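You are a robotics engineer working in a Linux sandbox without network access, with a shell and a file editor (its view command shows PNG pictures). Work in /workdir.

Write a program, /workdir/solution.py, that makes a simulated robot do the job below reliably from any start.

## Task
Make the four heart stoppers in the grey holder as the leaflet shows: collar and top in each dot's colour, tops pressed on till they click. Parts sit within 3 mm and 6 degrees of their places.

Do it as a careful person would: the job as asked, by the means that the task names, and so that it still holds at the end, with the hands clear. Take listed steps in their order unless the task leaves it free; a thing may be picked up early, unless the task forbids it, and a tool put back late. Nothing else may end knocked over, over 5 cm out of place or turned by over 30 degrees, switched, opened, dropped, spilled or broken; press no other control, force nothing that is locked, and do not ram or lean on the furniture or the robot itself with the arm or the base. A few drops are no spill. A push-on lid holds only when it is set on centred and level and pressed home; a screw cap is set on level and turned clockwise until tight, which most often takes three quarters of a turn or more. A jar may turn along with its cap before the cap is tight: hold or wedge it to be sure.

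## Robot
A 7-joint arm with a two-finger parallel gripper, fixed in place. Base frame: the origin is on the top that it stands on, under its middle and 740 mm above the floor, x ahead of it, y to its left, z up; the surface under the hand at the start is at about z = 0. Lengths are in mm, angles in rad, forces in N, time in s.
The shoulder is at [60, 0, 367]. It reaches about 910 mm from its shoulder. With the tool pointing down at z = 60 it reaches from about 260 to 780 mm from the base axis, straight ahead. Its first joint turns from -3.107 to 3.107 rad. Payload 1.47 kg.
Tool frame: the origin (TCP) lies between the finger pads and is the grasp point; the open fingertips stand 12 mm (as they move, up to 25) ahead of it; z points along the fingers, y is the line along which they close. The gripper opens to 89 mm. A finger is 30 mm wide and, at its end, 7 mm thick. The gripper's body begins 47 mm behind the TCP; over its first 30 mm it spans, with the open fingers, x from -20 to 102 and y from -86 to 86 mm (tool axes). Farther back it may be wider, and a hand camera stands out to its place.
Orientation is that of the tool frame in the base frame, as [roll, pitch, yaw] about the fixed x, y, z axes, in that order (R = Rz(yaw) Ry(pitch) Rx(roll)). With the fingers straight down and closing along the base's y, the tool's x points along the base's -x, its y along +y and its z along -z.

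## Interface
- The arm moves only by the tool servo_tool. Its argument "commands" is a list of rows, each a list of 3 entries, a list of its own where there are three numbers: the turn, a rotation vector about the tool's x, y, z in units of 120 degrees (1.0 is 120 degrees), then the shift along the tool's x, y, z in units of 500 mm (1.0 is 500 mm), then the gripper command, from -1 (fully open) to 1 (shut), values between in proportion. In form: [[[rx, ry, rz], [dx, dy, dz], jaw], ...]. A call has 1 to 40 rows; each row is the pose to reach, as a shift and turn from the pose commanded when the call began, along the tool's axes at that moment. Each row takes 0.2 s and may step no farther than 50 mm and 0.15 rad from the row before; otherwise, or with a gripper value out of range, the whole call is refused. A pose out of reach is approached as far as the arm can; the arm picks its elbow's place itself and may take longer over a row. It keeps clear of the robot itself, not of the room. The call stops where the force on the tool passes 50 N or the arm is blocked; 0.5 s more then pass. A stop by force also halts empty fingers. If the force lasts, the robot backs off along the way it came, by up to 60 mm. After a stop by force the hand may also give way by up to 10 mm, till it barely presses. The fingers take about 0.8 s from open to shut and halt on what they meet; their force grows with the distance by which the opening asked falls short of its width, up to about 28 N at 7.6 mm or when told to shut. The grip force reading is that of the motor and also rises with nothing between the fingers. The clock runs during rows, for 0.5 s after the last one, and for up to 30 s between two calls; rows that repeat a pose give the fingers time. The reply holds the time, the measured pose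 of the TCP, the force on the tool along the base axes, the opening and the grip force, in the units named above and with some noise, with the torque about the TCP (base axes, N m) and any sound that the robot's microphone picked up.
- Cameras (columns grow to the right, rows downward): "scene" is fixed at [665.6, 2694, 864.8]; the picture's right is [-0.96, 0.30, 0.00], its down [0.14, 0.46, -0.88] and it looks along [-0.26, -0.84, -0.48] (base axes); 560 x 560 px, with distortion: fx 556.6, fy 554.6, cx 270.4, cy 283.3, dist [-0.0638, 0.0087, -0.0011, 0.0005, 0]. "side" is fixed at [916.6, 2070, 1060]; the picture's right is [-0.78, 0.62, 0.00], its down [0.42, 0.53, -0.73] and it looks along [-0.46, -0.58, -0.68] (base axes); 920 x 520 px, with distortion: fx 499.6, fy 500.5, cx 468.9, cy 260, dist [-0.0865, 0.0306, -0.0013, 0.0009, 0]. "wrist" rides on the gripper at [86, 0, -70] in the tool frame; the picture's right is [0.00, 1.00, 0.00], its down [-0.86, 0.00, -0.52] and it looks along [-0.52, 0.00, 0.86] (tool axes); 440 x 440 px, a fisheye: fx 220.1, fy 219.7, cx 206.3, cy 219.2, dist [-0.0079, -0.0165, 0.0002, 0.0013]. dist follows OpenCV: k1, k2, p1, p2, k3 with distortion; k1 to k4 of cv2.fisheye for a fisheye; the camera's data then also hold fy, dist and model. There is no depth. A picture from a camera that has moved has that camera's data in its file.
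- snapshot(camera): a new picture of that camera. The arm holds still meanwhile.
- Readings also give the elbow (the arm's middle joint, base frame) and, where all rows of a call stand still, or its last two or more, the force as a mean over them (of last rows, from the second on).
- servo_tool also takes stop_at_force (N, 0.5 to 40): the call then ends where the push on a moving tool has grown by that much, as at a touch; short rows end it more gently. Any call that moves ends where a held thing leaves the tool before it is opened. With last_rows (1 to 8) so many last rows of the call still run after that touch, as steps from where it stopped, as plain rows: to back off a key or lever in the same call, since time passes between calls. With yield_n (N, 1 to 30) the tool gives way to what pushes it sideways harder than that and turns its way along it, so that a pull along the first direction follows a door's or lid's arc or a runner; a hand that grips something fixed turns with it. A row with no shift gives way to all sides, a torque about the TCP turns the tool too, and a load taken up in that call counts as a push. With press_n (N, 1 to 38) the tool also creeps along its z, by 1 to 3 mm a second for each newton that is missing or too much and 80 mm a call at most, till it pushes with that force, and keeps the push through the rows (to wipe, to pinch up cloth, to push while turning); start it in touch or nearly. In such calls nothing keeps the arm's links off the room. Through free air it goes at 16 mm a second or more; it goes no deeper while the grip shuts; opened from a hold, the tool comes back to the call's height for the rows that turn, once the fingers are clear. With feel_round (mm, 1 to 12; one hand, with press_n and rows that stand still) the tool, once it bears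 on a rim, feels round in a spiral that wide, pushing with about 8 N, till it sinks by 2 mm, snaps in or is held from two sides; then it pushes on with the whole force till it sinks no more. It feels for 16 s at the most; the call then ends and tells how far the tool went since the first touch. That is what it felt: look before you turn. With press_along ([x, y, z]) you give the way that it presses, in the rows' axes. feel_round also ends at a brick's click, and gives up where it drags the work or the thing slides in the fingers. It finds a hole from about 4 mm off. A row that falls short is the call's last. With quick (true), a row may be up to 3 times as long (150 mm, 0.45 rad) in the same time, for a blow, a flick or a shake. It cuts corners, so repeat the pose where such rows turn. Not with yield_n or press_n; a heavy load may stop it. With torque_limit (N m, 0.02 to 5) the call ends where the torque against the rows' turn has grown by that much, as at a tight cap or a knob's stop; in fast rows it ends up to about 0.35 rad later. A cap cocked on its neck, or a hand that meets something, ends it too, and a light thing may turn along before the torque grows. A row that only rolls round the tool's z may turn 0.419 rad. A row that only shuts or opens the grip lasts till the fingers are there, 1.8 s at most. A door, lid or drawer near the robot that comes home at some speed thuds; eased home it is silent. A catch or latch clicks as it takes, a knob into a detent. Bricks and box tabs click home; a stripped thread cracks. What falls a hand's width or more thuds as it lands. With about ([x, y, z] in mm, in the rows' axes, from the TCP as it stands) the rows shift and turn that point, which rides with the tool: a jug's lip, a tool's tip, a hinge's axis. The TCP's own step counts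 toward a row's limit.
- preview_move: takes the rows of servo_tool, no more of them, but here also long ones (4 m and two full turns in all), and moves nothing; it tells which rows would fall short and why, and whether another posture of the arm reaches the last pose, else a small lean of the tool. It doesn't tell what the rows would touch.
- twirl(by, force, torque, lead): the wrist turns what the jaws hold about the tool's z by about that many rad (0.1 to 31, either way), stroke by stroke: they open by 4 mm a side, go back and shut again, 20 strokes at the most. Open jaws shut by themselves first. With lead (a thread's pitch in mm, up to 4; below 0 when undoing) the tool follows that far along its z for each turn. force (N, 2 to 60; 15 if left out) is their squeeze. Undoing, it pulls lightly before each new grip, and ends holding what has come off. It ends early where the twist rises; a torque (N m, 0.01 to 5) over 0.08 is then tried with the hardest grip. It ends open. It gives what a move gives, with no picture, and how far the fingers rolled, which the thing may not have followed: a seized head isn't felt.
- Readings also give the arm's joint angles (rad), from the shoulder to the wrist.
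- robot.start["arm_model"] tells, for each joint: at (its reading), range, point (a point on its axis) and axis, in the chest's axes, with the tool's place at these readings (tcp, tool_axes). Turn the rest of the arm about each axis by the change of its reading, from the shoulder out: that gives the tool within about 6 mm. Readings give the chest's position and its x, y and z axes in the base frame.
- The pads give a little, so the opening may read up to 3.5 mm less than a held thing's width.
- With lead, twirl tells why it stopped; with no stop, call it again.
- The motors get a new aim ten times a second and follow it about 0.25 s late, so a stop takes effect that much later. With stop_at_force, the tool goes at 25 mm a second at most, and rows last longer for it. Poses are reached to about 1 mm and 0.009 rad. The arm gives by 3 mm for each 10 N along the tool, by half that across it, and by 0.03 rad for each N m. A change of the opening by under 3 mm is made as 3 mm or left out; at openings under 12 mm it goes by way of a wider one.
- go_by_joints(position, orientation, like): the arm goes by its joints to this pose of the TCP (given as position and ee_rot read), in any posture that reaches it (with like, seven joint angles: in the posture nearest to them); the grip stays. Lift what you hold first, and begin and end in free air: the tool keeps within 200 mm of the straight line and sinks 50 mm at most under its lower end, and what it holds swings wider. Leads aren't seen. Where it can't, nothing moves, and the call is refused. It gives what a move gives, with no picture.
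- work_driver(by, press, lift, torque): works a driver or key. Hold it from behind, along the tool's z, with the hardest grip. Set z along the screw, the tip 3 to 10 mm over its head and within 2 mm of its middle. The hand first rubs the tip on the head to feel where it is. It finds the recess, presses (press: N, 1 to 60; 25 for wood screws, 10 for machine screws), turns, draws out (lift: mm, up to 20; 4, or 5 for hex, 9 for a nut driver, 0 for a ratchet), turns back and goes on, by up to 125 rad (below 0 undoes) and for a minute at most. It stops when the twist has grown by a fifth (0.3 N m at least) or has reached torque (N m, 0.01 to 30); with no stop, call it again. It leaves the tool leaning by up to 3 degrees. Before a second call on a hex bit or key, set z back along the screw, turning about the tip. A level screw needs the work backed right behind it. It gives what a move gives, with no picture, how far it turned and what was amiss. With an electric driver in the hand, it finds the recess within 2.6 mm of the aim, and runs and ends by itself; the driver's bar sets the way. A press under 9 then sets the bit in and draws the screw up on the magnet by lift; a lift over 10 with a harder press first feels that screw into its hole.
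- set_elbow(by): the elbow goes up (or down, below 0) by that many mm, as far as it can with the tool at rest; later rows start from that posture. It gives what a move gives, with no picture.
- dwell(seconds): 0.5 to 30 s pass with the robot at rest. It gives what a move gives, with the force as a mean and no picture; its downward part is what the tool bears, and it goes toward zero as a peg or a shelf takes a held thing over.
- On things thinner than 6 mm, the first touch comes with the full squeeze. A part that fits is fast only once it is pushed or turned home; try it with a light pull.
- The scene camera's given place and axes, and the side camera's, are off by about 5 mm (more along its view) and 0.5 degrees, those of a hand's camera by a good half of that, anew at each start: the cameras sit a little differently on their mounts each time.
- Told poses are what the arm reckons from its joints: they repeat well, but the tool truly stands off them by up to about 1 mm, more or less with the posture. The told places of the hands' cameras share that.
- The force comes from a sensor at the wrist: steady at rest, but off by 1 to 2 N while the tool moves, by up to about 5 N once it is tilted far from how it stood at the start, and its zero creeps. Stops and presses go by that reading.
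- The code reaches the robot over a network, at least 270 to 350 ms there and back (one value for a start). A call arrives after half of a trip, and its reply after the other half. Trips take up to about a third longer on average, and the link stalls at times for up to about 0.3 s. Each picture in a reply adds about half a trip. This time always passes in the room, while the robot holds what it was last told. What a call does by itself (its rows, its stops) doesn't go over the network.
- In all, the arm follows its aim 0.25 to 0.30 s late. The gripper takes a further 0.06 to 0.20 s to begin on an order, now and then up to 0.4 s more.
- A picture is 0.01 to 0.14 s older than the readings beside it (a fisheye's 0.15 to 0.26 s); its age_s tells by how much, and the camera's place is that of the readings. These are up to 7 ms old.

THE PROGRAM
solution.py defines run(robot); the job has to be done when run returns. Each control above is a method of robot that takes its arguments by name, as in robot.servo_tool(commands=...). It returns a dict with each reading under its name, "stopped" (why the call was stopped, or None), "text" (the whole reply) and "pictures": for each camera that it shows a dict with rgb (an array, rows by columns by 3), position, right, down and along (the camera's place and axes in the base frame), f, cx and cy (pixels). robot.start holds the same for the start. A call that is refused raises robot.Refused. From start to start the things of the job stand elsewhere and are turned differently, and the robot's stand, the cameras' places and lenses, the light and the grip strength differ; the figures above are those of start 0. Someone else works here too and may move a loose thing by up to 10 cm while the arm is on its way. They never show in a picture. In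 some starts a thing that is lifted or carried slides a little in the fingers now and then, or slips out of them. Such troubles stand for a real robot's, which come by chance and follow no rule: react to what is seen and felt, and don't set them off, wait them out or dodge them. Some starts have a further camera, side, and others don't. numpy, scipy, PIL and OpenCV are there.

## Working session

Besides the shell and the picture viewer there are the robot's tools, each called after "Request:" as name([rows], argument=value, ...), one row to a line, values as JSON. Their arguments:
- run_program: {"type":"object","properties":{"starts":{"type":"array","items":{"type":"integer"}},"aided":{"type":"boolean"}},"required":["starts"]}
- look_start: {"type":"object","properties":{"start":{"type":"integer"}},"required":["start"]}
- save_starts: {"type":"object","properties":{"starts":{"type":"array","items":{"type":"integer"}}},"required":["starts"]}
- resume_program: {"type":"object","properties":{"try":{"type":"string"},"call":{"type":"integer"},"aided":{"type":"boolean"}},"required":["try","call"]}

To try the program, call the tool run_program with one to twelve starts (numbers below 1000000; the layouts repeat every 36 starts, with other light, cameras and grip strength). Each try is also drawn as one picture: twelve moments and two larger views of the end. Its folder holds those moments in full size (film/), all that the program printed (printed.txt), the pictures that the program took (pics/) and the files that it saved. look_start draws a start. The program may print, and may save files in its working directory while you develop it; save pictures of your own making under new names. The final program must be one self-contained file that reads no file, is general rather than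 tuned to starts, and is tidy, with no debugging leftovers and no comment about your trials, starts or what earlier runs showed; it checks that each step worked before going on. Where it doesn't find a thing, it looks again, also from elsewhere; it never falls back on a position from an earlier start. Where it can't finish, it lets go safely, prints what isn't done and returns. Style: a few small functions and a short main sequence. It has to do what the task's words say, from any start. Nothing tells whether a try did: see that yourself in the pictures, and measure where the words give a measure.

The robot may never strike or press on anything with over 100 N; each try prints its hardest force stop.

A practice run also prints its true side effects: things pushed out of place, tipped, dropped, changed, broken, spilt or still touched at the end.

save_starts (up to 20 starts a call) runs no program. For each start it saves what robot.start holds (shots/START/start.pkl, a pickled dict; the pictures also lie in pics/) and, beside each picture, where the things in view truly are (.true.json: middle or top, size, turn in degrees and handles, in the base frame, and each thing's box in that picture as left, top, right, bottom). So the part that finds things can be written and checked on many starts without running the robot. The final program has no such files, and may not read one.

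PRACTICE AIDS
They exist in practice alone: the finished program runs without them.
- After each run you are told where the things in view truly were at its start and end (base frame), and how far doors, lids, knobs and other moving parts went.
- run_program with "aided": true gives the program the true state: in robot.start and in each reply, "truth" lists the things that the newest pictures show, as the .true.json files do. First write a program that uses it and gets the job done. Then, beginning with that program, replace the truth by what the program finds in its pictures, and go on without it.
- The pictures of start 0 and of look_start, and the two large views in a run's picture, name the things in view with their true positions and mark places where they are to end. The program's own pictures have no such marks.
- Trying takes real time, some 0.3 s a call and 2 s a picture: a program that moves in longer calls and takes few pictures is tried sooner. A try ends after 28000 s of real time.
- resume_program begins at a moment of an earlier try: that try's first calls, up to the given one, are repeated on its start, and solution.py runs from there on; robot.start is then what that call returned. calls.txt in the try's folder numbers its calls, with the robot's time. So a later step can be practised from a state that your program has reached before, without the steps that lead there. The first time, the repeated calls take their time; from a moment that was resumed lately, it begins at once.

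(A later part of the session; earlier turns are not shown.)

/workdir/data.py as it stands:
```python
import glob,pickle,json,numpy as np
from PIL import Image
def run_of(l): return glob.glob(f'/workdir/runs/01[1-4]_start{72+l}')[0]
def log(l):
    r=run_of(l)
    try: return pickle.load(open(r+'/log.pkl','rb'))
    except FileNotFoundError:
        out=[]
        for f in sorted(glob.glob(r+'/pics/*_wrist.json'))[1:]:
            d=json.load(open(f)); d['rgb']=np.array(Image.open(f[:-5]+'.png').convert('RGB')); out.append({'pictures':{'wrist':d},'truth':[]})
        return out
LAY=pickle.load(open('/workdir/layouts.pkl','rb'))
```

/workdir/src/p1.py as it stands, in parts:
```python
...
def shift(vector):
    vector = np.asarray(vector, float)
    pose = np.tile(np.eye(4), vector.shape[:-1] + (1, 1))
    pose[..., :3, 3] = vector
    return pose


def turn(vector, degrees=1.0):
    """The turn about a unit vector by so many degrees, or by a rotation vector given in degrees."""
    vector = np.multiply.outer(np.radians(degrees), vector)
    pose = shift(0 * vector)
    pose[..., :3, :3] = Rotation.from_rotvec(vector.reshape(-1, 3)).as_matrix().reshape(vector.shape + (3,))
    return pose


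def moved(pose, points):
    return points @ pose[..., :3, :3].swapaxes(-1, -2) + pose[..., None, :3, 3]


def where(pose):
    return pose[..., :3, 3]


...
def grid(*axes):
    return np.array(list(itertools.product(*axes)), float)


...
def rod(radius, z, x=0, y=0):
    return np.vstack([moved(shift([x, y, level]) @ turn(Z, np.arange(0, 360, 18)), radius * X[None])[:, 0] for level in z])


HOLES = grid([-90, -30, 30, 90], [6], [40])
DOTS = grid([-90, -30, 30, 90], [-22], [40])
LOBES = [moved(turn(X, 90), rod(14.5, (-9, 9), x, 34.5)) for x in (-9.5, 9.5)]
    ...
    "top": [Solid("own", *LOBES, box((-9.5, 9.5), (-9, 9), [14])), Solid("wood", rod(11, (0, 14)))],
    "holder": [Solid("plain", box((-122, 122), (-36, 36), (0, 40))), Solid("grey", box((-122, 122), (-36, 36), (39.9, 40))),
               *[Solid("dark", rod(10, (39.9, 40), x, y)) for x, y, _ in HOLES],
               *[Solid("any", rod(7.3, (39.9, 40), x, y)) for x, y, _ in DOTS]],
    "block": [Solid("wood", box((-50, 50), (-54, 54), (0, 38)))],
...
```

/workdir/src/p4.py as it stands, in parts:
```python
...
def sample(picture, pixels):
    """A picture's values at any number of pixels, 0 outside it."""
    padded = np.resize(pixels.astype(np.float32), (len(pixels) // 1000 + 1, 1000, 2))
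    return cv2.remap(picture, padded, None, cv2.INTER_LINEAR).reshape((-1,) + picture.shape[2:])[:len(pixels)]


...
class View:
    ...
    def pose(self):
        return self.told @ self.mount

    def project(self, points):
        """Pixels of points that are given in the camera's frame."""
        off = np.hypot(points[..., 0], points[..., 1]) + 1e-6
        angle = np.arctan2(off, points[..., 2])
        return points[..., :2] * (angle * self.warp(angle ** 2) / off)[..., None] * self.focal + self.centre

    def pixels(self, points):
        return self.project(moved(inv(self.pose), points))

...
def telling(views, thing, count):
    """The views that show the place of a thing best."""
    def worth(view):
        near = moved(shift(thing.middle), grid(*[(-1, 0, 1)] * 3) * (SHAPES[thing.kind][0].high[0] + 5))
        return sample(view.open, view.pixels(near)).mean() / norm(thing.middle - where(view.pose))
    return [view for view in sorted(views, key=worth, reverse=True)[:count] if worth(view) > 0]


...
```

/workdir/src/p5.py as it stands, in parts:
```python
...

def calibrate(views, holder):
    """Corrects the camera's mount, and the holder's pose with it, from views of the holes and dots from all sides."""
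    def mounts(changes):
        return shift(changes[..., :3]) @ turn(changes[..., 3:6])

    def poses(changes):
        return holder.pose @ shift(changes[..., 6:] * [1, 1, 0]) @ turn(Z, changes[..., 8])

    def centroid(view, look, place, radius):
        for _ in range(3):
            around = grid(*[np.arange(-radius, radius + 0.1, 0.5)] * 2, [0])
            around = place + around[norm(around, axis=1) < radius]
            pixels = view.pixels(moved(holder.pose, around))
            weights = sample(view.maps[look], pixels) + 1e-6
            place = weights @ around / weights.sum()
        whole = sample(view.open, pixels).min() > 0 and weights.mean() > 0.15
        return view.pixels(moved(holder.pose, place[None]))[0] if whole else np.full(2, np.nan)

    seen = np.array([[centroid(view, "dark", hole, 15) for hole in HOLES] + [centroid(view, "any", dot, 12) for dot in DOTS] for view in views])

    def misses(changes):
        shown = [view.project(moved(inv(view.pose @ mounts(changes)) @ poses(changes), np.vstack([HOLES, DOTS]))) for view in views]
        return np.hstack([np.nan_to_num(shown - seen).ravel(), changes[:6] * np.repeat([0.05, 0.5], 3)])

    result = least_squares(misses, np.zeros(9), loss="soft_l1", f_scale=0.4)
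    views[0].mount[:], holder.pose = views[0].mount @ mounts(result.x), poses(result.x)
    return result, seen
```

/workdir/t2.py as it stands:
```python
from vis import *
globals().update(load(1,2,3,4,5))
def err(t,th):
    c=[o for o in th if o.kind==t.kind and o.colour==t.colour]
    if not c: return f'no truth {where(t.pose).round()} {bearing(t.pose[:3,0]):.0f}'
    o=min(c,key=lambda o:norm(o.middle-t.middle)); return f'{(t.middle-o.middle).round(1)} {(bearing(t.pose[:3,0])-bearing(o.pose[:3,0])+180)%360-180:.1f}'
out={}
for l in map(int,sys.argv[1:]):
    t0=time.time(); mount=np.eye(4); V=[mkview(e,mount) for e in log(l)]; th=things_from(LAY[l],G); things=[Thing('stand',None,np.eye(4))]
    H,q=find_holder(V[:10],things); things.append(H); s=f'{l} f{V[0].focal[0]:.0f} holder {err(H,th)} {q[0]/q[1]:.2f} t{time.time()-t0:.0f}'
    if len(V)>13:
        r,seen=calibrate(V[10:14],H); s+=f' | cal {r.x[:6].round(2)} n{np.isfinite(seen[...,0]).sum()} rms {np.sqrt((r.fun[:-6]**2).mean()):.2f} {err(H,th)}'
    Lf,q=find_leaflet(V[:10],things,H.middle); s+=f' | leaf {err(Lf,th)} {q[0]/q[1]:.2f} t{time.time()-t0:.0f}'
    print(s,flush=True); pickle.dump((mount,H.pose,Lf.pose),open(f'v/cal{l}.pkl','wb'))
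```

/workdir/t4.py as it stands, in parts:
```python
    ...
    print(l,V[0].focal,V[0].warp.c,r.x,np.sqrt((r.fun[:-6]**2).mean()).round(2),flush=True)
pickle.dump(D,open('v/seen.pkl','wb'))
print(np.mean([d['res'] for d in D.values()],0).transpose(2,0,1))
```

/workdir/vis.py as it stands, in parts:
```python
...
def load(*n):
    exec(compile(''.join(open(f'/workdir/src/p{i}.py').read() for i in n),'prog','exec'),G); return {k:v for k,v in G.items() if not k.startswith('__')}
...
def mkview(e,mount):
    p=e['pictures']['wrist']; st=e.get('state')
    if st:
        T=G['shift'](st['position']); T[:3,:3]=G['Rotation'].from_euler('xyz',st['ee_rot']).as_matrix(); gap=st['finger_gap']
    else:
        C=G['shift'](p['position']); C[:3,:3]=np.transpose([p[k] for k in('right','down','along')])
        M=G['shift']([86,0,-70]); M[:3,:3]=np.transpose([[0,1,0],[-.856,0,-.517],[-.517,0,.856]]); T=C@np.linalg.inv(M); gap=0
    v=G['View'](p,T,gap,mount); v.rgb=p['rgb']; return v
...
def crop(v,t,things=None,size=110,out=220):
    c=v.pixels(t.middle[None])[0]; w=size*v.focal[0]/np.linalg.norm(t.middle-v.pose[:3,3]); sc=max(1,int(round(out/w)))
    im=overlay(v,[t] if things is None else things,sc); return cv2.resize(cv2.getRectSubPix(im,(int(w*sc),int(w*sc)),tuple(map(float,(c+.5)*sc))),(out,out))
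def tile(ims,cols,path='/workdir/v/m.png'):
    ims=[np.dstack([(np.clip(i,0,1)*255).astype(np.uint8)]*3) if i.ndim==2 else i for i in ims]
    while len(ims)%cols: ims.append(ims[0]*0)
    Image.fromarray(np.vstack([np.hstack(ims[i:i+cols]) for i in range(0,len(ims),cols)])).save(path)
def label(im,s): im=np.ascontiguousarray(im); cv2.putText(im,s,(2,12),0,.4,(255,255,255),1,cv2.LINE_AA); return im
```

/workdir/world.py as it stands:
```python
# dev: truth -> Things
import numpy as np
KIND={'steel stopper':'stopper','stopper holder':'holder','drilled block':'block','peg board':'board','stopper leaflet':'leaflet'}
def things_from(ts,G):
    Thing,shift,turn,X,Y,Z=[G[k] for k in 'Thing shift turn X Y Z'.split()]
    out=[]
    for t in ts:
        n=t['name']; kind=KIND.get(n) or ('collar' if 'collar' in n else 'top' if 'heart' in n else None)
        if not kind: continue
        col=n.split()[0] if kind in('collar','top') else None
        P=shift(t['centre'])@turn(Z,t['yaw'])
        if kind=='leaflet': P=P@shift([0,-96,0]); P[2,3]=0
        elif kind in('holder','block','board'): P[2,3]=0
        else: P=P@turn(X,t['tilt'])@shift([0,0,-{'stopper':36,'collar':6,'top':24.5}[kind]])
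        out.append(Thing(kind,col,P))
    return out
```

```bash
cd /workdir && for s in 0 1 2 3 17 37; do cat shots/$s/pics/000_wrist.json; echo; done; cat runs/012_start80/pics/005_wrist.json; echo; cat cam.py
```

```text
{"position": [229.0, 305.0, 345.9], "right": [0.0012, 1.0, 0.0005], "down": [0.8566, -0.0013, 0.5159], "along": [0.5159, -0.0002, -0.8566], "f": 220.1, "cx": 206.3, "cy": 219.2, "fy": 219.7, "dist": [-0.0079, -0.0165, 0.0002, 0.0013], "model": "fisheye", "age_s": 0.182}
{"position": [237.1, 266.8, 383.1], "right": [0.0028, 1.0, 0.0011], "down": [0.8551, -0.003, 0.5185], "along": [0.5185, -0.0005, -0.8551], "f": 220.1, "cx": 206.3, "cy": 219.2, "fy": 219.7, "dist": [-0.0079, -0.0165, 0.0002, 0.0013], "model": "fisheye", "age_s": 0.206}
{"position": [398.7, 224.6, 356.6], "right": [-0.0004, 1.0, 0.0002], "down": [0.8558, 0.0002, 0.5172], "along": [0.5172, 0.0003, -0.8558], "f": 220.1, "cx": 206.3, "cy": 219.2, "fy": 219.7, "dist": [-0.0079, -0.0165, 0.0002, 0.0013], "model": "fisheye", "age_s": 0.209}
{"position": [163.9, 329.0, 336.1], "right": [0.0003, 1.0, 0.001], "down": [0.8553, -0.0007, 0.5182], "along": [0.5182, 0.0008, -0.8553], "f": 220.1, "cx": 206.3, "cy": 219.2, "fy": 219.7, "dist": [-0.0079, -0.0165, 0.0002, 0.0013], "model": "fisheye", "age_s": 0.224}
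{"position": [141.6, 398.0, 404.7], "right": [-0.0007, 1.0, -0.002], "down": [0.8556, 0.0016, 0.5176], "along": [0.5176, -0.0013, -0.8557], "f": 220.1, "cx": 206.3, "cy": 219.2, "fy": 219.7, "dist": [-0.0079, -0.0165, 0.0002, 0.0013], "model": "fisheye", "age_s": 0.207}
{"position": [-170.6, 390.7, 411.8], "right": [0.0006, 1.0, -0.0005], "down": [0.8557, -0.0002, 0.5175], "along": [0.5175, -0.0008, -0.8557], "f": 220.1, "cx": 206.3, "cy": 219.2, "fy": 219.7, "dist": [-0.0079, -0.0165, 0.0002, 0.0013], "model": "fisheye", "age_s": 0.202}
{"position": [-156.8, -299.1, 399.1], "right": [0.3841, 0.9233, -0.0012], "down": [0.7905, -0.3282, 0.5171], "along": [0.477, -0.1995, -0.8559], "f": 220.1, "cx": 206.3, "cy": 219.2, "fy": 219.7, "dist": [-0.0079, -0.0165, 0.0002, 0.0013], "model": "fisheye", "age_s": 0.199}
import json,numpy as np,cv2
from PIL import Image
class Cam:
    def __init__(s,d,rgb=None):
        s.p=np.array(d['position'],float); R=np.array([d['right'],d['down'],d['along']],float)
        u,_,v=np.linalg.svd(R); s.R=u@v
        s.f=np.array([d['f'],d['fy']]); s.c=np.array([d['cx'],d['cy']]); s.k=np.array(d['dist']); s.rgb=d['rgb'] if rgb is None else rgb
    def proj(s,P):
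        q=(np.asarray(P,float)-s.p)@s.R.T
        r=np.hypot(q[...,0],q[...,1])+1e-9; t=np.arctan2(r,q[...,2]); t2=t*t
        td=t*(1+t2*(s.k[0]+t2*(s.k[1]+t2*(s.k[2]+t2*s.k[3]))))
        return q[...,:2]*(td/r)[...,None]*s.f+s.c
    def ray(s,uv):
        m=(np.asarray(uv,float)-s.c)/s.f; td=np.linalg.norm(m,axis=-1)+1e-9; t=td.copy()
        for _ in range(8):
            t2=t*t; t=td/(1+t2*(s.k[0]+t2*(s.k[1]+t2*(s.k[2]+t2*s.k[3]))))
        return np.concatenate([m*(np.sin(t)/td)[...,None],np.cos(t)[...,None]],-1)@s.R
    def onz(s,uv,z):
        d=s.ray(uv); return s.p+d*((z-s.p[2])/d[...,2])[...,None]
    def plane(s,o,a,b,w,h,res):
        u=(np.arange(int(w/res))*res-w/2); v=(np.arange(int(h/res))*res-h/2)
        P=np.array(o)+u[None,:,None]*np.array(a)+v[:,None,None]*np.array(b)
        m=s.proj(P).astype(np.float32)
        return cv2.remap(s.rgb,m[...,0],m[...,1],cv2.INTER_CUBIC)
def load(run,n):
    return Cam(json.load(open(f'{run}/pics/{n:03d}_wrist.json')),np.array(Image.open(f'{run}/pics/{n:03d}_wrist.png').convert('RGB')))
def grid(im,res,step=10):
    im=im.copy(); h,w=im.shape[:2]; o=im.copy()
    for k in range(-50,51):
        c=(255,0,0) if k==0 else (0,255,255)
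        x=int(round(w/2+k*step/res)); y=int(round(h/2+k*step/res))
        cv2.line(o,(x,0),(x,h),c,1); cv2.line(o,(0,y),(w,y),c,1)
    return cv2.addWeighted(im,.7,o,.3,0)
```

```bash
cd /workdir && export OMP_NUM_THREADS=1 OPENBLAS_NUM_THREADS=1 && cat > t5.py <<'E'
from vis import *
globals().update(load(1,2,3,4,5))
ims=[]
for l in (1,23,14):
    mount=np.eye(4); V=[mkview(e,mount) for e in log(l)[10:14]]; th=things_from(LAY[l],G); H=[t for t in th if t.kind=='holder'][0]
    r,seen=calibrate(V,H)
    for v in V:
        P=grid(np.arange(45,-45,-.5),np.arange(-135,135,.5),[40])[:,[1,0,2]]
        px=v.pixels(moved(H.pose,P)).astype(np.float32).reshape(180,540,2)
        im=cv2.remap(v.rgb,px,None,cv2.INTER_CUBIC)
        for p,r in [(h,10) for h in HOLES]+[(d,7.3) for d in DOTS]: cv2.circle(im,(int((p[0]+135)*2),int((45-p[1])*2)),int(r*2),(255,255,0),1)
        cv2.rectangle(im,(26,18),(514,162),(0,255,0),1)
        ims.append(im)
tile([ims[i+4*j] for i in range(4) for j in range(3)],3)
E
python t5.py
```

```text
(no output)
```

View /workdir/v/m.png

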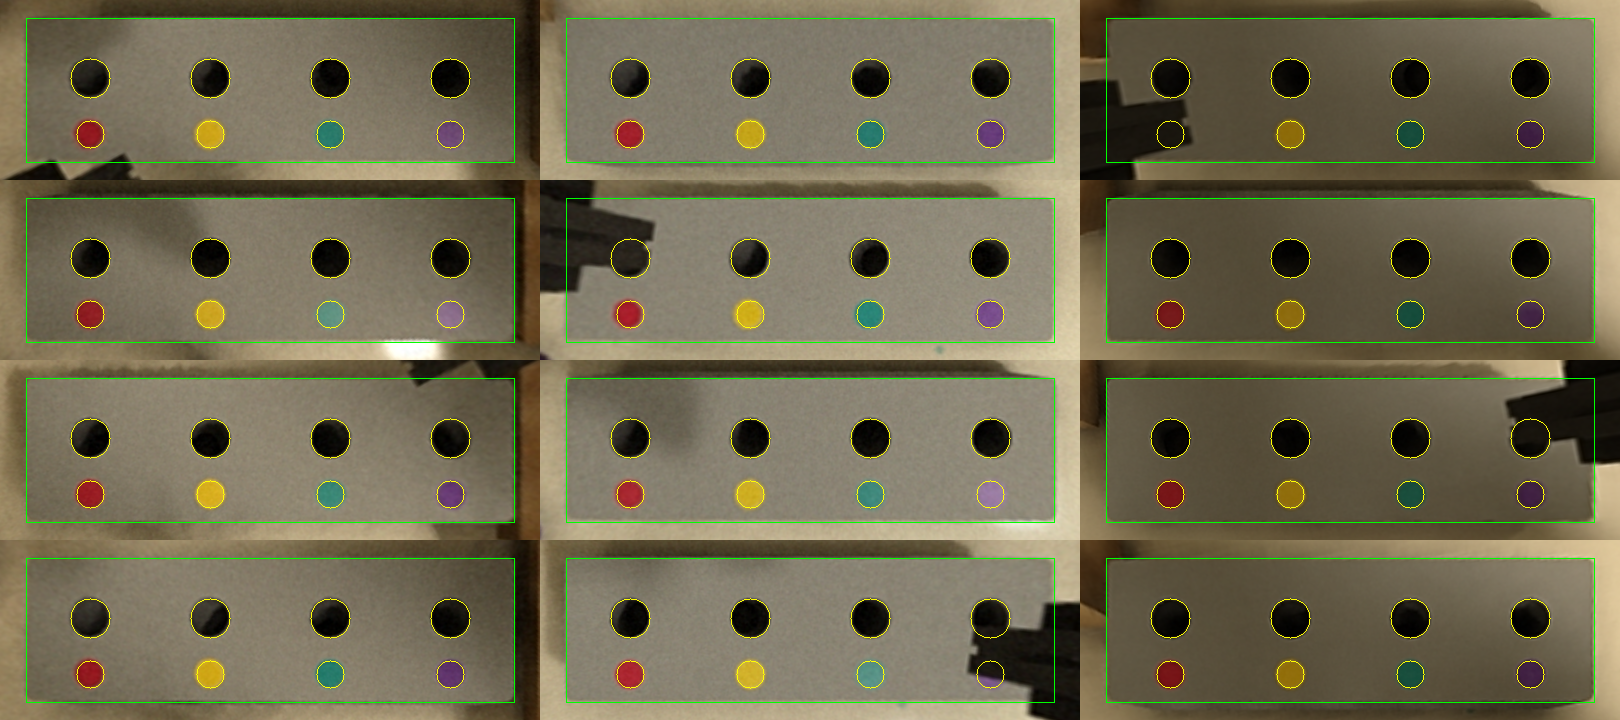

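```bash
cd /workdir && export OMP_NUM_THREADS=1 OPENBLAS_NUM_THREADS=1 && cat > t6.py <<'E'
from vis import *
globals().update(load(1,2,3,4,5))
D=pickle.load(open('v/seen.pkl','rb'))
def solve(d,usef,pts,sel):
    def proj(p,x):
        off=np.hypot(p[:,0],p[:,1]); a=np.arctan2(off,p[:,2]); return p[:,:2]*(a*d['warp'](a*a)/off)[:,None]*d['focal']*(1+usef*x[9]/100)+d['centre']
    def f(x):
        M=shift(x[:3])@turn(x[3:6]); P=d['P0']@shift([x[6],x[7],0])@turn(Z,x[8])
        s=np.array([proj(moved(inv(t@M)@P,pts),x) for t in d['told']])
        return np.r_[np.nan_to_num(s-d['seen'][:,sel]).ravel(),x[:6]*np.repeat([.02,.2],3),x[9]*.01]
    r=least_squares(f,np.zeros(10)); return r
for usef in (0,1):
    R=[solve(d,usef,DOTS,slice(4,8)) for d in D.values()]
    X_=np.array([r.x for r in R]); print('mean',X_.mean(0),'\nstd',X_.std(0),'\nrms',np.array([np.sqrt((r.fun[:-7]**2).mean()) for r in R]))
    print(X_[:,2]); print(X_[:,9]); print(np.mean([r.fun[:-7].reshape(4,4,2) for r in R],0).transpose(2,0,1))
E
python t6.py
```

```text
mean [ 0.4  -1.24  4.45 -0.05  0.06  0.01 -0.01 -0.36 -0.03  0.  ] 
std [1.5  1.64 3.72 0.27 0.17 0.15 0.62 0.54 0.36 0.  ] 
rms [0.1  0.1  0.13 0.11 0.11 0.1  0.15 0.1  0.08 0.08 0.06 0.11 0.07 0.18 0.07 0.11 0.08 0.18 0.14 0.15 0.15 0.25 0.21 0.09 0.12 0.12 0.09 0.12 0.12 0.11 0.14 0.08 0.08]
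[ 4.68 10.92  5.74  2.    7.8  -2.71 10.32  5.07  9.76  1.89  7.26  2.24 -0.85  2.24  7.65  6.35  1.31  3.68  5.51  5.79 -0.53 10.14  6.32 -2.25  3.02  6.25  7.88  1.15  0.3   7.8   4.82 -1.38  6.65]
[0. 0. 0. 0. 0. 0. 0. 0. 0. 0. 0. 0. 0. 0. 0. 0. 0. 0. 0. 0. 0. 0. 0. 0. 0. 0. 0. 0. 0. 0. 0. 0. 0.]
[[[-0.01  0.07  0.04 -0.04]
  [-0.01  0.    0.03 -0.07]
  [-0.03  0.01  0.04  0.04]
  [-0.06  0.   -0.02  0.01]]

 [[-0.01  0.02 -0.   -0.03]
  [-0.01 -0.01  0.03  0.01]
  [-0.05 -0.03  0.01  0.01]
  [ 0.03  0.04  0.02 -0.05]]]
mean [ 0.4  -1.2   3.35 -0.04  0.06  0.01 -0.01 -0.37 -0.03  0.54] 
std [1.51 1.66 3.83 0.28 0.17 0.14 0.62 0.54 0.36 0.68] 
rms [0.1  0.09 0.13 0.11 0.11 0.1  0.15 0.1  0.07 0.08 0.06 0.1  0.07 0.18 0.07 0.11 0.08 0.17 0.14 0.15 0.14 0.24 0.21 0.08 0.12 0.12 0.09 0.12 0.12 0.11 0.14 0.08 0.08]
[ 2.64  8.64  4.68  0.54  7.22 -3.51  9.04  5.11  8.5   0.33  6.31 -0.34 -1.42  3.35  7.09  5.3   1.26 -0.36  5.69  4.27 -3.7   5.35  7.93 -3.99  2.86  6.88  6.26 -0.22  0.01  5.01  6.38 -2.41  5.68]
[ 0.99  1.15  0.52  0.7   0.29  0.38  0.63 -0.02  0.63  0.75  0.47  1.24  0.27 -0.54  0.27  0.51  0.03  1.95 -0.09  0.75  1.52  2.39 -0.8   0.83  0.08 -0.31  0.8   0.66  0.13  1.38 -0.76  0.49  0.47]
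[[[-0.01  0.07  0.03 -0.04]
  [-0.02  0.01  0.02 -0.05]
  [-0.04  0.01  0.04  0.03]
  [-0.05 -0.01 -0.01  0.  ]]

 [[-0.02  0.02  0.02 -0.04]
  [-0.02 -0.01  0.04 -0.  ]
  [-0.05  0.    0.01  0.01]
  [ 0.    0.05  0.04 -0.07]]]
```

```bash
cd /workdir && export OMP_NUM_THREADS=1 OPENBLAS_NUM_THREADS=1 && cat > t7.py <<'E'
from vis import *
globals().update(load(1,2,3,4,5))
def centroid(view, pose, look, place, radius):
    for _ in range(4):
        around = grid(*[np.arange(-radius, radius + 0.1, 0.5)] * 2, [0])
        around = place + around[norm(around, axis=1) < radius]
        pixels = view.pixels(moved(pose, around))
        weights = sample(view.maps[look], pixels) + 1e-6
        place = weights @ around / weights.sum()
    whole = sample(view.open, pixels).min() > 0 and weights.mean() > 0.15 and norm(pixels[0]-view.centre)<190 and norm(where(view.pose)-where(pose))<450
    return view.pixels(moved(pose, place[None]))[0] if whole else np.full(2, np.nan)
A=[]
for l in range(36):
    if l in (0,8,31): continue
    mount=pickle.load(open(f'v/cal{l}.pkl','rb'))[0]; V=[mkview(e,mount) for e in log(l)]; th=things_from(LAY[l],G); H=[t for t in th if t.kind=='holder'][0]; P0=H.pose.copy()
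    seen=np.array([[centroid(v,P0,'any',d,14) for d in DOTS] for v in V])
    def f(x):
        M=shift(x[:3])@turn(x[3:6]); P=P0@shift([x[6],x[7],x[10]])@turn(Z,x[8])
        s=np.array([v.project(moved(inv(v.told@M)@P,DOTS*[x[9]/60,1,1])) for v in V])
        return np.r_[np.nan_to_num(s-seen).ravel(),x[:6]*np.repeat([.02,.2],3),x[10]*.5]
    r=least_squares(f,np.r_[np.zeros(9),60,0],loss='soft_l1',f_scale=.2); n=np.isfinite(seen).sum()
    print(l,r.x,n//2,np.sqrt((r.fun[:-7]**2).sum()/n).round(2),flush=True); A.append(r.x)
print(np.mean(A,0),np.std(A,0))
E
python t7.py; grep -n "steel\|holder" runs/015_start12/printed.txt | head; grep -n "steel\|holder" runs/007_start12/printed.txt | head -20
```

```text
1 [-0.55 -0.65 -1.65 -0.13 -0.11 -0.1   0.49 -1.59  0.41 62.06  0.  ] 27 0.16
2 [ 2.95 -0.77  5.27 -0.23 -0.01 -0.14 -0.83 -0.73  0.24 61.88  0.01] 25 0.14
3 [-1.99 -0.41 -1.16  0.22  0.12  0.2  -0.33 -1.72 -0.5  62.25 -0.  ] 27 0.14
4 [-0.78  1.87 -4.21 -0.21 -0.13 -0.13  0.13 -1.34 -0.12 62.08  0.  ] 24 0.1
5 [ 2.45  3.69  1.52  0.45  0.07  0.56 -0.34 -1.01  0.07 62.23 -0.  ] 24 0.11
6 [-0.12 -2.48 -8.59  0.14  0.42 -0.18  0.26 -1.28  0.63 61.91 -0.01] 22 0.1
7 [ 1.54  0.95  3.74 -0.1   0.2  -0.02 -0.31 -0.59  0.11 62.18  0.01] 30 0.2
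9 [-0.18  1.39 -1.02 -0.22  0.18 -0.65 -0.22 -1.16  0.6  62.03  0.  ] 25 0.09
10 [-0.8  -1.06  3.51 -0.35  0.2   0.12 -0.15 -2.1  -0.17 62.04  0.01] 24 0.1
11 [ 1.79  1.13 -4.55 -0.08 -0.03  0.23 -0.12 -1.67 -0.33 62.12 -0.01] 24 0.1
12 [ 0.4   1.56  2.05 -0.27  0.39  0.08  0.73 -0.72 -0.26 61.8  -0.  ] 26 0.1
13 [ 2.25  1.56 -4.1   0.1  -0.03  0.22 -0.73 -1.05  0.13 62.1  -0.01] 28 0.11
14 [ 1.14 -2.84 -7.21 -0.32  0.28  0.02  0.84 -0.48  0.08 61.96 -0.01] 25 0.14
15 [-1.19  1.18 -3.26  0.07  0.08  0.43  0.61 -0.59 -0.44 61.85 -0.03] 23 0.18
16 [-2.38  0.56  1.88  0.03  0.41 -0.15 -0.04 -0.79  0.48 62.    0.01] 25 0.11
17 [ 2.92  0.5   0.23 -0.08  0.26 -0.29  1.06 -1.12  0.22 62.01 -0.  ] 24 0.1
18 [-1.3   0.29 -5.13 -0.5   0.12  0.1  -0.36 -1.13 -0.39 62.15 -0.01] 24 0.14
19 [-0.08  0.11 -3.09 -0.21 -0.06  0.16  0.31 -1.81 -0.26 62.17 -0.  ] 26 0.23
20 [-1.39  2.75  0.34  0.07  0.25  0.07  0.69 -2.42 -0.08 61.83  0.  ] 26 0.14
21 [-0.65 -2.77  0.47  0.03  0.3  -0.1   1.24 -1.65 -0.54 61.91  0.01] 23 0.16
22 [ 0.71 -0.48 -6.14 -0.03  0.01  0.13 -0.33 -0.11 -0.62 61.85  0.01] 24 0.14
23 [-1.02  0.07  4.29 -0.07  0.14 -0.07 -0.5  -1.46 -0.01 61.95  0.  ] 26 0.24
24 [ 1.68 -2.63  0.47 -0.13  0.65  0.23 -0.37 -0.91  0.11 62.07  0.  ] 24 0.25
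25 [ 0.92 -0.27 -8.61 -0.51  0.24 -0.11 -1.75 -0.5  -0.29 62.02 -0.01] 22 0.1
26 [ 0.61 -2.03 -2.87 -0.08 -0.03  0.3   0.09  0.1   0.48 61.91  0.  ] 27 0.15
27 [-0.8   0.99  1.52 -0.15  0.17 -0.22  0.11 -1.39  0.28 61.71  0.01] 23 0.14
28 [ 1.21 -1.6   2.18 -0.21  0.17  0.06 -0.93 -1.45  0.43 61.94  0.02] 26 0.15
29 [-1.28 -1.42 -4.94 -0.29  0.45 -0.12 -0.49 -0.54 -0.5  61.99 -0.  ] 27 0.12
30 [ 1.35 -1.33 -5.36 -0.18 -0.02  0.34  0.27 -0.65  0.04 61.84 -0.  ] 24 0.2
32 [-2.32  0.36  0.9  -0.41  0.15  0.03 -0.02 -1.47  0.39 62.22 -0.  ] 30 0.13
33 [ 0.5  -1.15 -1.53 -0.2  -0.08  0.06 -0.09 -0.64  0.02 62.08 -0.  ] 24 0.13
34 [-0.59  2.99 -7.19 -0.   -0.06  0.32  1.15 -1.15 -0.5  61.88 -0.02] 24 0.16
35 [-0.25  1.22  1.35  0.42 -0.21 -0.1  -0.28 -1.55 -0.29 61.81  0.01] 29 0.13
[ 0.14  0.04 -1.54 -0.1   0.14  0.04 -0.01 -1.11 -0.02 61.99 -0.  ] [1.44 1.66 3.79 0.22 0.19 0.23 0.63 0.55 0.36 0.14 0.01]
6:    stopper holder [382.0, 117.0, 20.0] -127.0 0
8:    stopper holder [382.0, 117.0, 20.0] -127.0 0
9:    steel stopper [470.0, 443.0, 36.0] -8.0 0
10:    steel stopper [521.0, 230.0, 36.0] 6.0 0
11:    steel stopper [536.0, 334.0, 36.0] -45.0 0
12:    steel stopper [403.0, 138.0, 55.0] -150.0 0
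13:    stopper holder [382.0, 117.0, 20.0] -127.0 0
14:    steel stopper [470.0, 443.0, 36.0] -8.0 0
15:    steel stopper [521.0, 230.0, 36.0] 6.0 0
16:    steel stopper [536.0, 334.0, 36.0] -45.0 0
77:    stopper holder [382.0, 117.0, 20.0] -127.0 0
82:    stopper holder [382.0, 117.0, 20.0] -127.0 0
```

```bash
cd /workdir && export OMP_NUM_THREADS=1 OPENBLAS_NUM_THREADS=1 && python - <<'E'
import re
s=open('src/p1.py').read()
s=s.replace("HOLES = grid([-90, -30, 30, 90], [6], [40])","HOLES = grid([-93, -31, 31, 93], [6], [40])").replace("DOTS = grid([-90, -30, 30, 90], [-22], [40])","DOTS = grid([-93, -31, 31, 93], [-23], [40])")
s=s.replace("(-122, 122), (-36, 36)","(-126, 126), (-37, 37)").replace("rod(7.3,","rod(7.5,").replace("rod(10, (39.9","rod(10.5, (39.9")
open('src/p1.py','w').write(s)
s=open('src/p5.py').read()
i=s.index('def calibrate')
s=s[:i]+'''def dot_pixel(view, holder, place):
    """Where a view shows the middle of the coloured dot near a place on the holder; NaN unless it shows it whole."""
    disc = grid(*[np.arange(-14, 14.1, 0.5)] * 2, [0])
    disc = disc[norm(disc, axis=1) < 14]
    for _ in range(4):
        pixels = view.pixels(moved(holder.pose, place + disc))
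        weights = sample(view.maps["any"], pixels) + 1e-6
        place = place + weights @ disc / weights.sum()
    whole = sample(view.open, pixels).min() > 0 and 0.15 < weights.mean() < 0.55 and norm(pixels - view.centre, axis=1).max() < 200
    return view.pixels(moved(holder.pose, place[None]))[0] if whole else np.full(2, np.nan)


def calibrate(views, holder):
    """Corrects the camera's mount, and the holder's pose with it, from views of the dots from all sides."""
    def corrected(changes):
        return shift(changes[:3]) @ turn(changes[3:6]), holder.pose @ shift([*changes[6:8], 0]) @ turn(Z, changes[8])

    def misses(changes):
        mount, pose = corrected(changes)
        shown = [view.project(moved(inv(view.pose @ mount) @ pose, DOTS)) for view in views]
        return np.hstack([np.nan_to_num(shown - seen).ravel(), changes[:6] * np.repeat([0.04, 0.4], 3)])

    views = [view for view in views if norm(where(view.pose) - holder.middle) < 470]
    seen = np.array([[dot_pixel(view, holder, dot) for dot in DOTS] for view in views])
    result = least_squares(misses, np.zeros(9), loss="soft_l1", f_scale=0.2)
    mount, holder.pose = corrected(result.x)
    views[0].mount[:] = views[0].mount @ mount
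    return result, seen
'''
open('src/p5.py','w').write(s)
E
sed -i 's/calibrate(V\[10:14\],H)/calibrate(V[:14],H)/' t2.py
(python t2.py $(seq 0 17) > v/a.txt &  python t2.py $(seq 18 35) > v/b.txt; wait); cat v/a.txt v/b.txt
```

```text
0 f220 holder [ 0.3 -5.   0. ] -0.6 0.57 t2 | leaf no truth [724. 111.   0.] -134 0.43 t3
1 f220 holder [0.4 0.2 0. ] 0.5 0.60 t2 | cal [-0.62 -0.62 -1.5  -0.11 -0.11 -0.02] n23 rms 0.13 [-0.6 -0.4  0. ] 0.3 | leaf [ 0.  -0.6  0. ] -0.3 0.30 t4
2 f220 holder [-0.8  4.5 -0. ] 0.2 0.51 t1 | cal [ 2.92 -0.81  4.97 -0.26  0.01 -0.22] n23 rms 0.12 [ 0.6  0.6 -0. ] 0.3 | leaf [2.6 0.9 0. ] -0.5 0.34 t3
3 f220 holder [ 1.5 -2.3  0. ] -0.4 0.52 t2 | cal [-2.03 -0.44 -0.47  0.26  0.14  0.2 ] n27 rms 0.15 [-0.1 -0.7  0. ] -0.5 | leaf [ 0.9 -0.8  0. ] 0.2 0.34 t4
4 f220 holder [-0.6  2.2  0. ] -0.1 0.40 t2 | cal [-0.97  1.75 -4.1  -0.23 -0.07 -0.16] n27 rms 0.14 [-0.3 -0.2  0. ] -0.1 | leaf [0.1 0.9 0. ] -0.2 0.31 t4
5 f220 holder [-3.5  2.2  0. ] 0.4 0.55 t2 | cal [2.43 3.52 2.12 0.45 0.07 0.56] n24 rms 0.11 [0.3 0.1 0. ] 0.1 | leaf [-0.3 -0.9  0. ] 0.1 0.34 t4
6 f220 holder [0.1 7.2 0. ] 0.4 0.40 t2 | cal [-0.1  -2.41 -8.88  0.14  0.41 -0.18] n22 rms 0.09 [ 0.4 -0.2  0. ] 0.6 | leaf [1.4 1.  0. ] 0.4 0.34 t4
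7 f220 holder [ 1.3 -4.7  0. ] -0.1 0.57 t1 | cal [ 2.03  0.99  4.42 -0.04  0.03  0.01] n22 rms 0.13 [ 0.3 -0.6  0. ] 0.0 | leaf [-2.3 -2.8  0. ] -0.0 0.43 t4
8 f220 holder [5.1 2.9 0. ] 0.0 0.52 t1 | leaf no truth [386. 683.   0.] -97 0.19 t4
9 f220 holder [-1.6 -1.  -0. ] 0.1 0.60 t1 | cal [-0.19  1.39 -0.94 -0.21  0.18 -0.65] n25 rms 0.08 [ 0.2  0.1 -0. ] 0.6 | leaf [ 0.7 -0.1  0. ] 0.0 0.35 t4
10 f220 holder [0.5 3.6 0. ] 0.2 0.54 t2 | cal [-0.79 -1.1   3.64 -0.35  0.21  0.09] n22 rms 0.08 [0.9 0.6 0. ] -0.1 | leaf [ 1.9 -0.4  0. ] 0.2 0.34 t4
11 f220 holder [-1.9 -1.8 -0. ] -0.1 0.52 t2 | cal [ 1.72  1.27 -4.16 -0.01  0.01  0.16] n27 rms 0.10 [-0.7  0.  -0. ] -0.3 | leaf [0.  0.8 0. ] -0.4 0.29 t4
12 f220 holder [-3.8  2.8  0. ] -0.3 0.52 t2 | cal [ 0.32  1.73  1.49 -0.26  0.43  0.04] n25 rms 0.09 [-0.3 -0.7 -0. ] -0.2 | leaf [0.9 0.  0. ] -0.1 0.30 t4
13 f220 holder [-0.3 -2.4  0. ] 0.3 0.51 t2 | cal [ 2.14  1.64 -3.9   0.13  0.    0.22] n25 rms 0.11 [0.  0.8 0. ] 0.1 | leaf [0.3 1.5 0. ] -0.2 0.31 t4
14 f220 holder [ 0.8 -5.4  0. ] 0.1 0.57 t2 | cal [ 0.94 -2.6  -7.38 -0.26  0.37 -0.11] n24 rms 0.11 [ 0.4 -0.8  0. ] 0.2 | leaf [ 1.  -0.7  0. ] -0.2 0.30 t4
15 f220 holder [-0.2 -1.7  0. ] 0.1 0.52 t2 | cal [-1.23  1.34 -3.8   0.07  0.1   0.39] n23 rms 0.15 [ 0.3 -0.6  0. ] -0.4 | leaf [1.2 1.  0. ] -0.3 0.38 t4
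16 f220 holder [0.1 1.1 0. ] 0.4 0.53 t2 | cal [-2.48  0.63  1.84  0.04  0.45 -0.16] n23 rms 0.09 [0.2 0.1 0. ] 0.5 | leaf [1.2 1.  0. ] 0.0 0.37 t4
17 f220 holder [2.7 0.  0. ] 0.0 0.56 t2 | cal [ 2.96  0.51  0.3  -0.07  0.25 -0.29] n25 rms 0.11 [-1.  -0.4  0. ] 0.2 | leaf [-1.  1.  0.] 0.7 0.39 t4
18 f220 holder [0.7 1.4 0. ] 0.1 0.44 t2 | cal [-1.35  0.34 -4.75 -0.46  0.14  0.09] n23 rms 0.12 [0.2 0.3 0. ] -0.4 | leaf [ 2.  -0.5  0. ] 0.1 0.34 t4
19 f220 holder [-2.3  0.8  0. ] 0.1 0.51 t1 | cal [ 0.19  0.08 -2.55 -0.19 -0.19  0.32] n20 rms 0.18 [-0.8  0.2  0. ] -0.4 | leaf [ 0.4 -1.7  0. ] -0.4 0.33 t3
20 f220 holder [-0.1 -1.5  0. ] -0.0 0.53 t1 | cal [-1.63  1.98 -0.69 -0.23  0.31  0.15] n24 rms 0.19 [-1.6  0.5  0. ] -0.2 | leaf [-1.6  0.9  0. ] 0.3 0.42 t3
21 f220 holder [ 1.  -3.6 -0. ] -0.8 0.58 t2 | cal [-0.97 -2.79  0.15 -0.    0.39 -0.11] n26 rms 0.16 [-0.5 -1.3 -0. ] -0.5 | leaf [-0.   0.5  0. ] -0.6 0.35 t4
22 f220 holder [ 0.7 -2.9  0. ] -0.4 0.50 t2 | cal [ 0.83 -0.72 -6.59 -0.12 -0.    0.04] n23 rms 0.14 [0.9 0.3 0. ] -0.6 | leaf [1.8 1.3 0. ] -0.2 0.37 t4
23 f220 holder [ 1.9 -2.3  0. ] -0.1 0.53 t2 | cal [-1.23 -0.08  4.06 -0.13  0.21 -0.11] n20 rms 0.23 [-0.6 -0.4  0. ] 0.1 | leaf [-1.5  1.1  0. ] 0.0 0.46 t4
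24 f220 holder [-4.2 -4.7  0. ] -0.3 0.51 t2 | cal [ 1.62 -2.65  0.64 -0.13  0.65  0.26] n24 rms 0.21 [0.1 0.4 0. ] 0.1 | leaf [1.2 1.9 0. ] -0.4 0.36 t4
25 f220 holder [2.8 1.5 0. ] 0.7 0.40 t2 | cal [ 1.12 -0.29 -8.57 -0.52  0.16 -0.05] n24 rms 0.09 [1.5 1.  0. ] -0.4 | leaf [1.7 0.4 0. ] -0.0 0.41 t4
26 f220 holder [-3.9 -1.2  0. ] 0.6 0.51 t2 | cal [ 0.42 -1.75 -3.24 -0.02  0.06  0.18] n24 rms 0.11 [-1.  0.  0.] 0.6 | leaf [ 1.8 -0.8  0. ] -0.6 0.32 t4
27 f220 holder [-0.3  2.2  0. ] 0.3 0.51 t1 | cal [-0.64  0.81  0.51 -0.28  0.1  -0.14] n25 rms 0.13 [-0.3 -0.4  0. ] 0.2 | leaf [-0.3 -0.5  0. ] -0.1 0.30 t4
28 f220 holder [-2.9 -1.6  0. ] 0.6 0.50 t2 | cal [ 1.19 -1.55  2.01 -0.21  0.16  0.13] n24 rms 0.10 [-0.9 -0.4  0. ] 0.3 | leaf [ 0.7 -0.6  0. ] 0.3 0.35 t4
29 f220 holder [ 1.1 -2.6  0. ] -0.7 0.58 t2 | cal [-1.6  -1.49 -5.04 -0.32  0.57 -0.19] n24 rms 0.10 [ 0.4 -0.5  0. ] -0.4 | leaf [ 0.4 -0.6  0. ] -0.3 0.30 t4
30 f220 holder [ 1.6 -0.8  0. ] 0.1 0.48 t2 | cal [ 0.95 -1.49 -5.92 -0.26  0.12  0.27] n29 rms 0.20 [ 0.3  0.3 -0. ] 0.1 | leaf [ 0.9 -0.2  0. ] -0.1 0.29 t4
31 f220 holder [ 1.   3.6 -0. ] -0.5 0.55 t2 | leaf no truth [547. 491.   0.] 0 0.45 t4
32 f220 holder [-2.9 -1.7  0. ] 0.3 0.59 t2 | cal [-2.12  0.47  1.72 -0.32  0.09  0.02] n22 rms 0.13 [0.  0.4 0. ] 0.4 | leaf [-1.1 -1.8  0. ] -0.2 0.46 t4
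33 f220 holder [0.5 0.2 0. ] 0.1 0.63 t2 | cal [ 0.47 -1.14 -1.31 -0.19 -0.08  0.07] n24 rms 0.12 [ 0.3 -0.2  0. ] 0.0 | leaf [-0.6 -1.1  0. ] 0.0 0.35 t4
34 f220 holder [-0.5 -0.8  0. ] 0.2 0.39 t2 | cal [-1.1   3.8  -7.38  0.21  0.11  0.25] n28 rms 0.15 [-0.4 -1.1  0. ] -0.3 | leaf [ 0.5 -0.4  0. ] 0.1 0.31 t4
35 f220 holder [-0.5  2.1 -0. ] -0.2 0.52 t2 | cal [-0.84  1.19  0.66  0.36 -0.02 -0.15] n22 rms 0.09 [ 0.4  0.6 -0. ] -0.2 | leaf [-0.7 -0.2  0. ] 0.0 0.44 t4
```

```bash
cd /workdir && export OMP_NUM_THREADS=1 OPENBLAS_NUM_THREADS=1 && cat > t5.py <<'E'
from vis import *
globals().update(load(1,2,3,4,5))
acc=[]
for l in (4,6,9,11,14,22,25,29,30,34):
    mount,P_,_=pickle.load(open(f'v/cal{l}.pkl','rb')); V=[mkview(e,mount) for e in log(l)[10:14]]
    for v in V:
        for h in HOLES:
            P=grid(np.arange(20,-50,-.1),np.arange(-20,20,.1),[0])[:,[1,0,2]]+h
            px=v.pixels(moved(P_,P)).astype(np.float32).reshape(700,400,2)
            if sample(v.open,px[::20,::20].reshape(-1,2)).min()<1: continue
            im=cv2.remap(v.rgb,px,None,cv2.INTER_CUBIC).astype(np.float32); acc.append(im/np.median(im,(0,1)))
m=np.mean(acc,0); g=m.mean(2)
def cross(p,t): 
    i=np.flatnonzero((p[1:]<t)!=(p[:-1]<t)); return i/10
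print('y',26-cross(g[:,200],.6),'x',cross(g[200],.6)-20)
tile([(m*128).clip(0,255).astype(np.uint8)],1)
E
python t5.py
cat > t8.py <<'E'
from vis import *
globals().update(load(1,2,3,4,5))
# average side profile of upright stoppers, from oblique near views
ims=[]
for l in range(1,36):
    if l in (8,31): continue
    mount,P_,_=pickle.load(open(f'v/cal{l}.pkl','rb')); V=[mkview(e,mount) for e in log(l)[10:14]]; th=things_from(LAY[l],G)
    for t in th:
        if t.kind=='stopper' and t.upright:
            for v in V:
                d=t.middle-where(v.pose)
                if norm(d)<235 and norm(d[:2])>100 and sample(v.open,v.pixels(moved(t.pose,grid((-15,15),(-15,15),(0,72))))).min()>0: 
                    ims.append(np.vstack([label(crop(v,t,[],100,200),f'{l}'),crop(v,t,[t],100,200)]))
print(len(ims)); tile(ims[:18],9)
E
python t8.py
```

```text
y [16.1 -4.1] x [-10.2  10.1]
32
```

View /workdir/v/m.png

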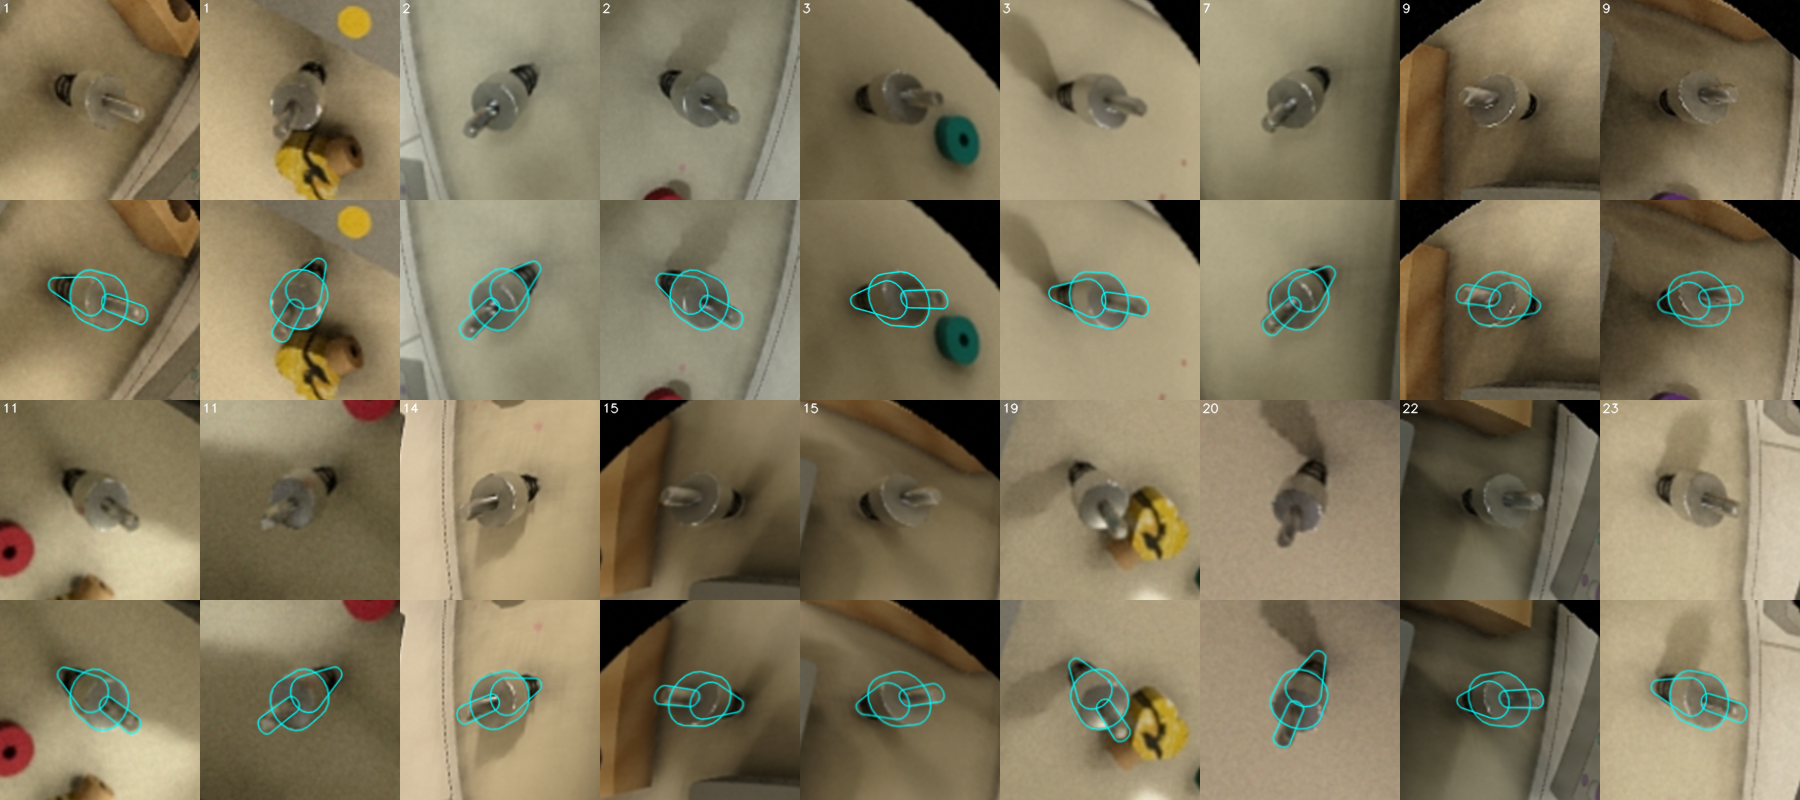

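```bash
cd /workdir && export OMP_NUM_THREADS=1 OPENBLAS_NUM_THREADS=1 && sed -i 's/rod(10.5, (39.9/rod(10, (39.9/' src/p1.py && cat > t8.py <<'E'
from vis import *
globals().update(load(1,2,3,4,5))
ims=[]
def flat(v,c,yaw=0,half=50,res=.3):
    a=np.arange(-half,half,res); P=moved(shift(c)@turn(Z,yaw),grid(-a,a,[0])[:,[1,0,2]])
    im=cv2.remap(v.rgb,v.pixels(P).astype(np.float32).reshape(len(a),len(a),2),None,cv2.INTER_CUBIC)
    for k in range(-40,41,10):
        p=int((k+half)/res); cv2.line(im,(p,0),(p,6),(0,255,255)); cv2.line(im,(0,p),(6,p),(0,255,255))
    return im
for l in (13,21,35):
    mount,P_,_=pickle.load(open(f'v/cal{l}.pkl','rb')); V=[mkview(e,mount) for e in log(l)]; th=things_from(LAY[l],G)
    for t in th:
        if t.kind=='stopper' and not t.upright:
            c=where(t.pose@shift(36*Z)); print(l,c)
            for v in telling(V,t,3): ims.append(label(flat(v,c),f'{l} {norm(c-where(v.pose)):.0f}'))
tile(ims,3)
E
python t8.py; cat lg.py; python - <<'E'
import pickle
L=pickle.load(open('/workdir/runs/004_start13/log.pkl','rb'))
for i,e in enumerate(L): print(i,e['pictures']['wrist']['position'],[(t['centre'],t['tilt']) for t in e['truth'] if 'steel' in t['name'] and t['tilt']>5])
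E
```

```text
13 [324. 491.  13.]
21 [142. 510.  13.]
35 [ 644. -309.   13.]
import pickle,sys,numpy as np
from PIL import Image,ImageDraw
def show(run,idx,cols=4,sc=1.0,crop=None,out='/workdir/v/m.png'):
    L=pickle.load(open(f'{run}/log.pkl','rb'))
    ims=[Image.fromarray(L[i]['pictures']['wrist']['rgb']) for i in idx]
    if crop: ims=[i.crop(crop) for i in ims]
    w,h=[int(v*sc) for v in ims[0].size]
    M=Image.new('RGB',(w*cols,h*((len(ims)+cols-1)//cols)))
    for k,i in enumerate(ims):
        i=i.resize((w,h),Image.BICUBIC); ImageDraw.Draw(i).text((3,3),str(idx[k]),fill=(0,255,255)); M.paste(i,(w*(k%cols),h*(k//cols)))
    M.save(out)
0 [263.9 243.4 268.7] [([324.0, 491.0, 13.0], 77)]
1 [264.2 129.3 189.3] [([324.0, 491.0, 13.0], 77)]
2 [263.6 129.4 119.5] [([324.0, 491.0, 13.0], 77)]
3 [264.  129.5 219.3] [([324.0, 491.0, 13.0], 77)]
4 [263.8 419.5 189. ] [([324.0, 491.0, 13.0], 77)]
5 [263.9 419.7 139. ] [([324.0, 491.0, 13.0], 77)]
6 [263.8 419.6 219. ] [([324.0, 491.0, 13.0], 77)]
7 [134.1 369.4 219.1] [([324.0, 491.0, 13.0], 77)]
8 [133.7 369.2 149.2] [([324.0, 491.0, 13.0], 77)]
9 [133.8 369.  219. ] [([324.0, 491.0, 13.0], 77)]
10 [244.  619.4 218.7] [([324.0, 491.0, 13.0], 77)]
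11 [273.4 639.1 179.3] [([324.0, 491.0, 13.0], 77)]
12 [273.3 639.  179.2] [([324.0, 491.0, 13.0], 77)]
```

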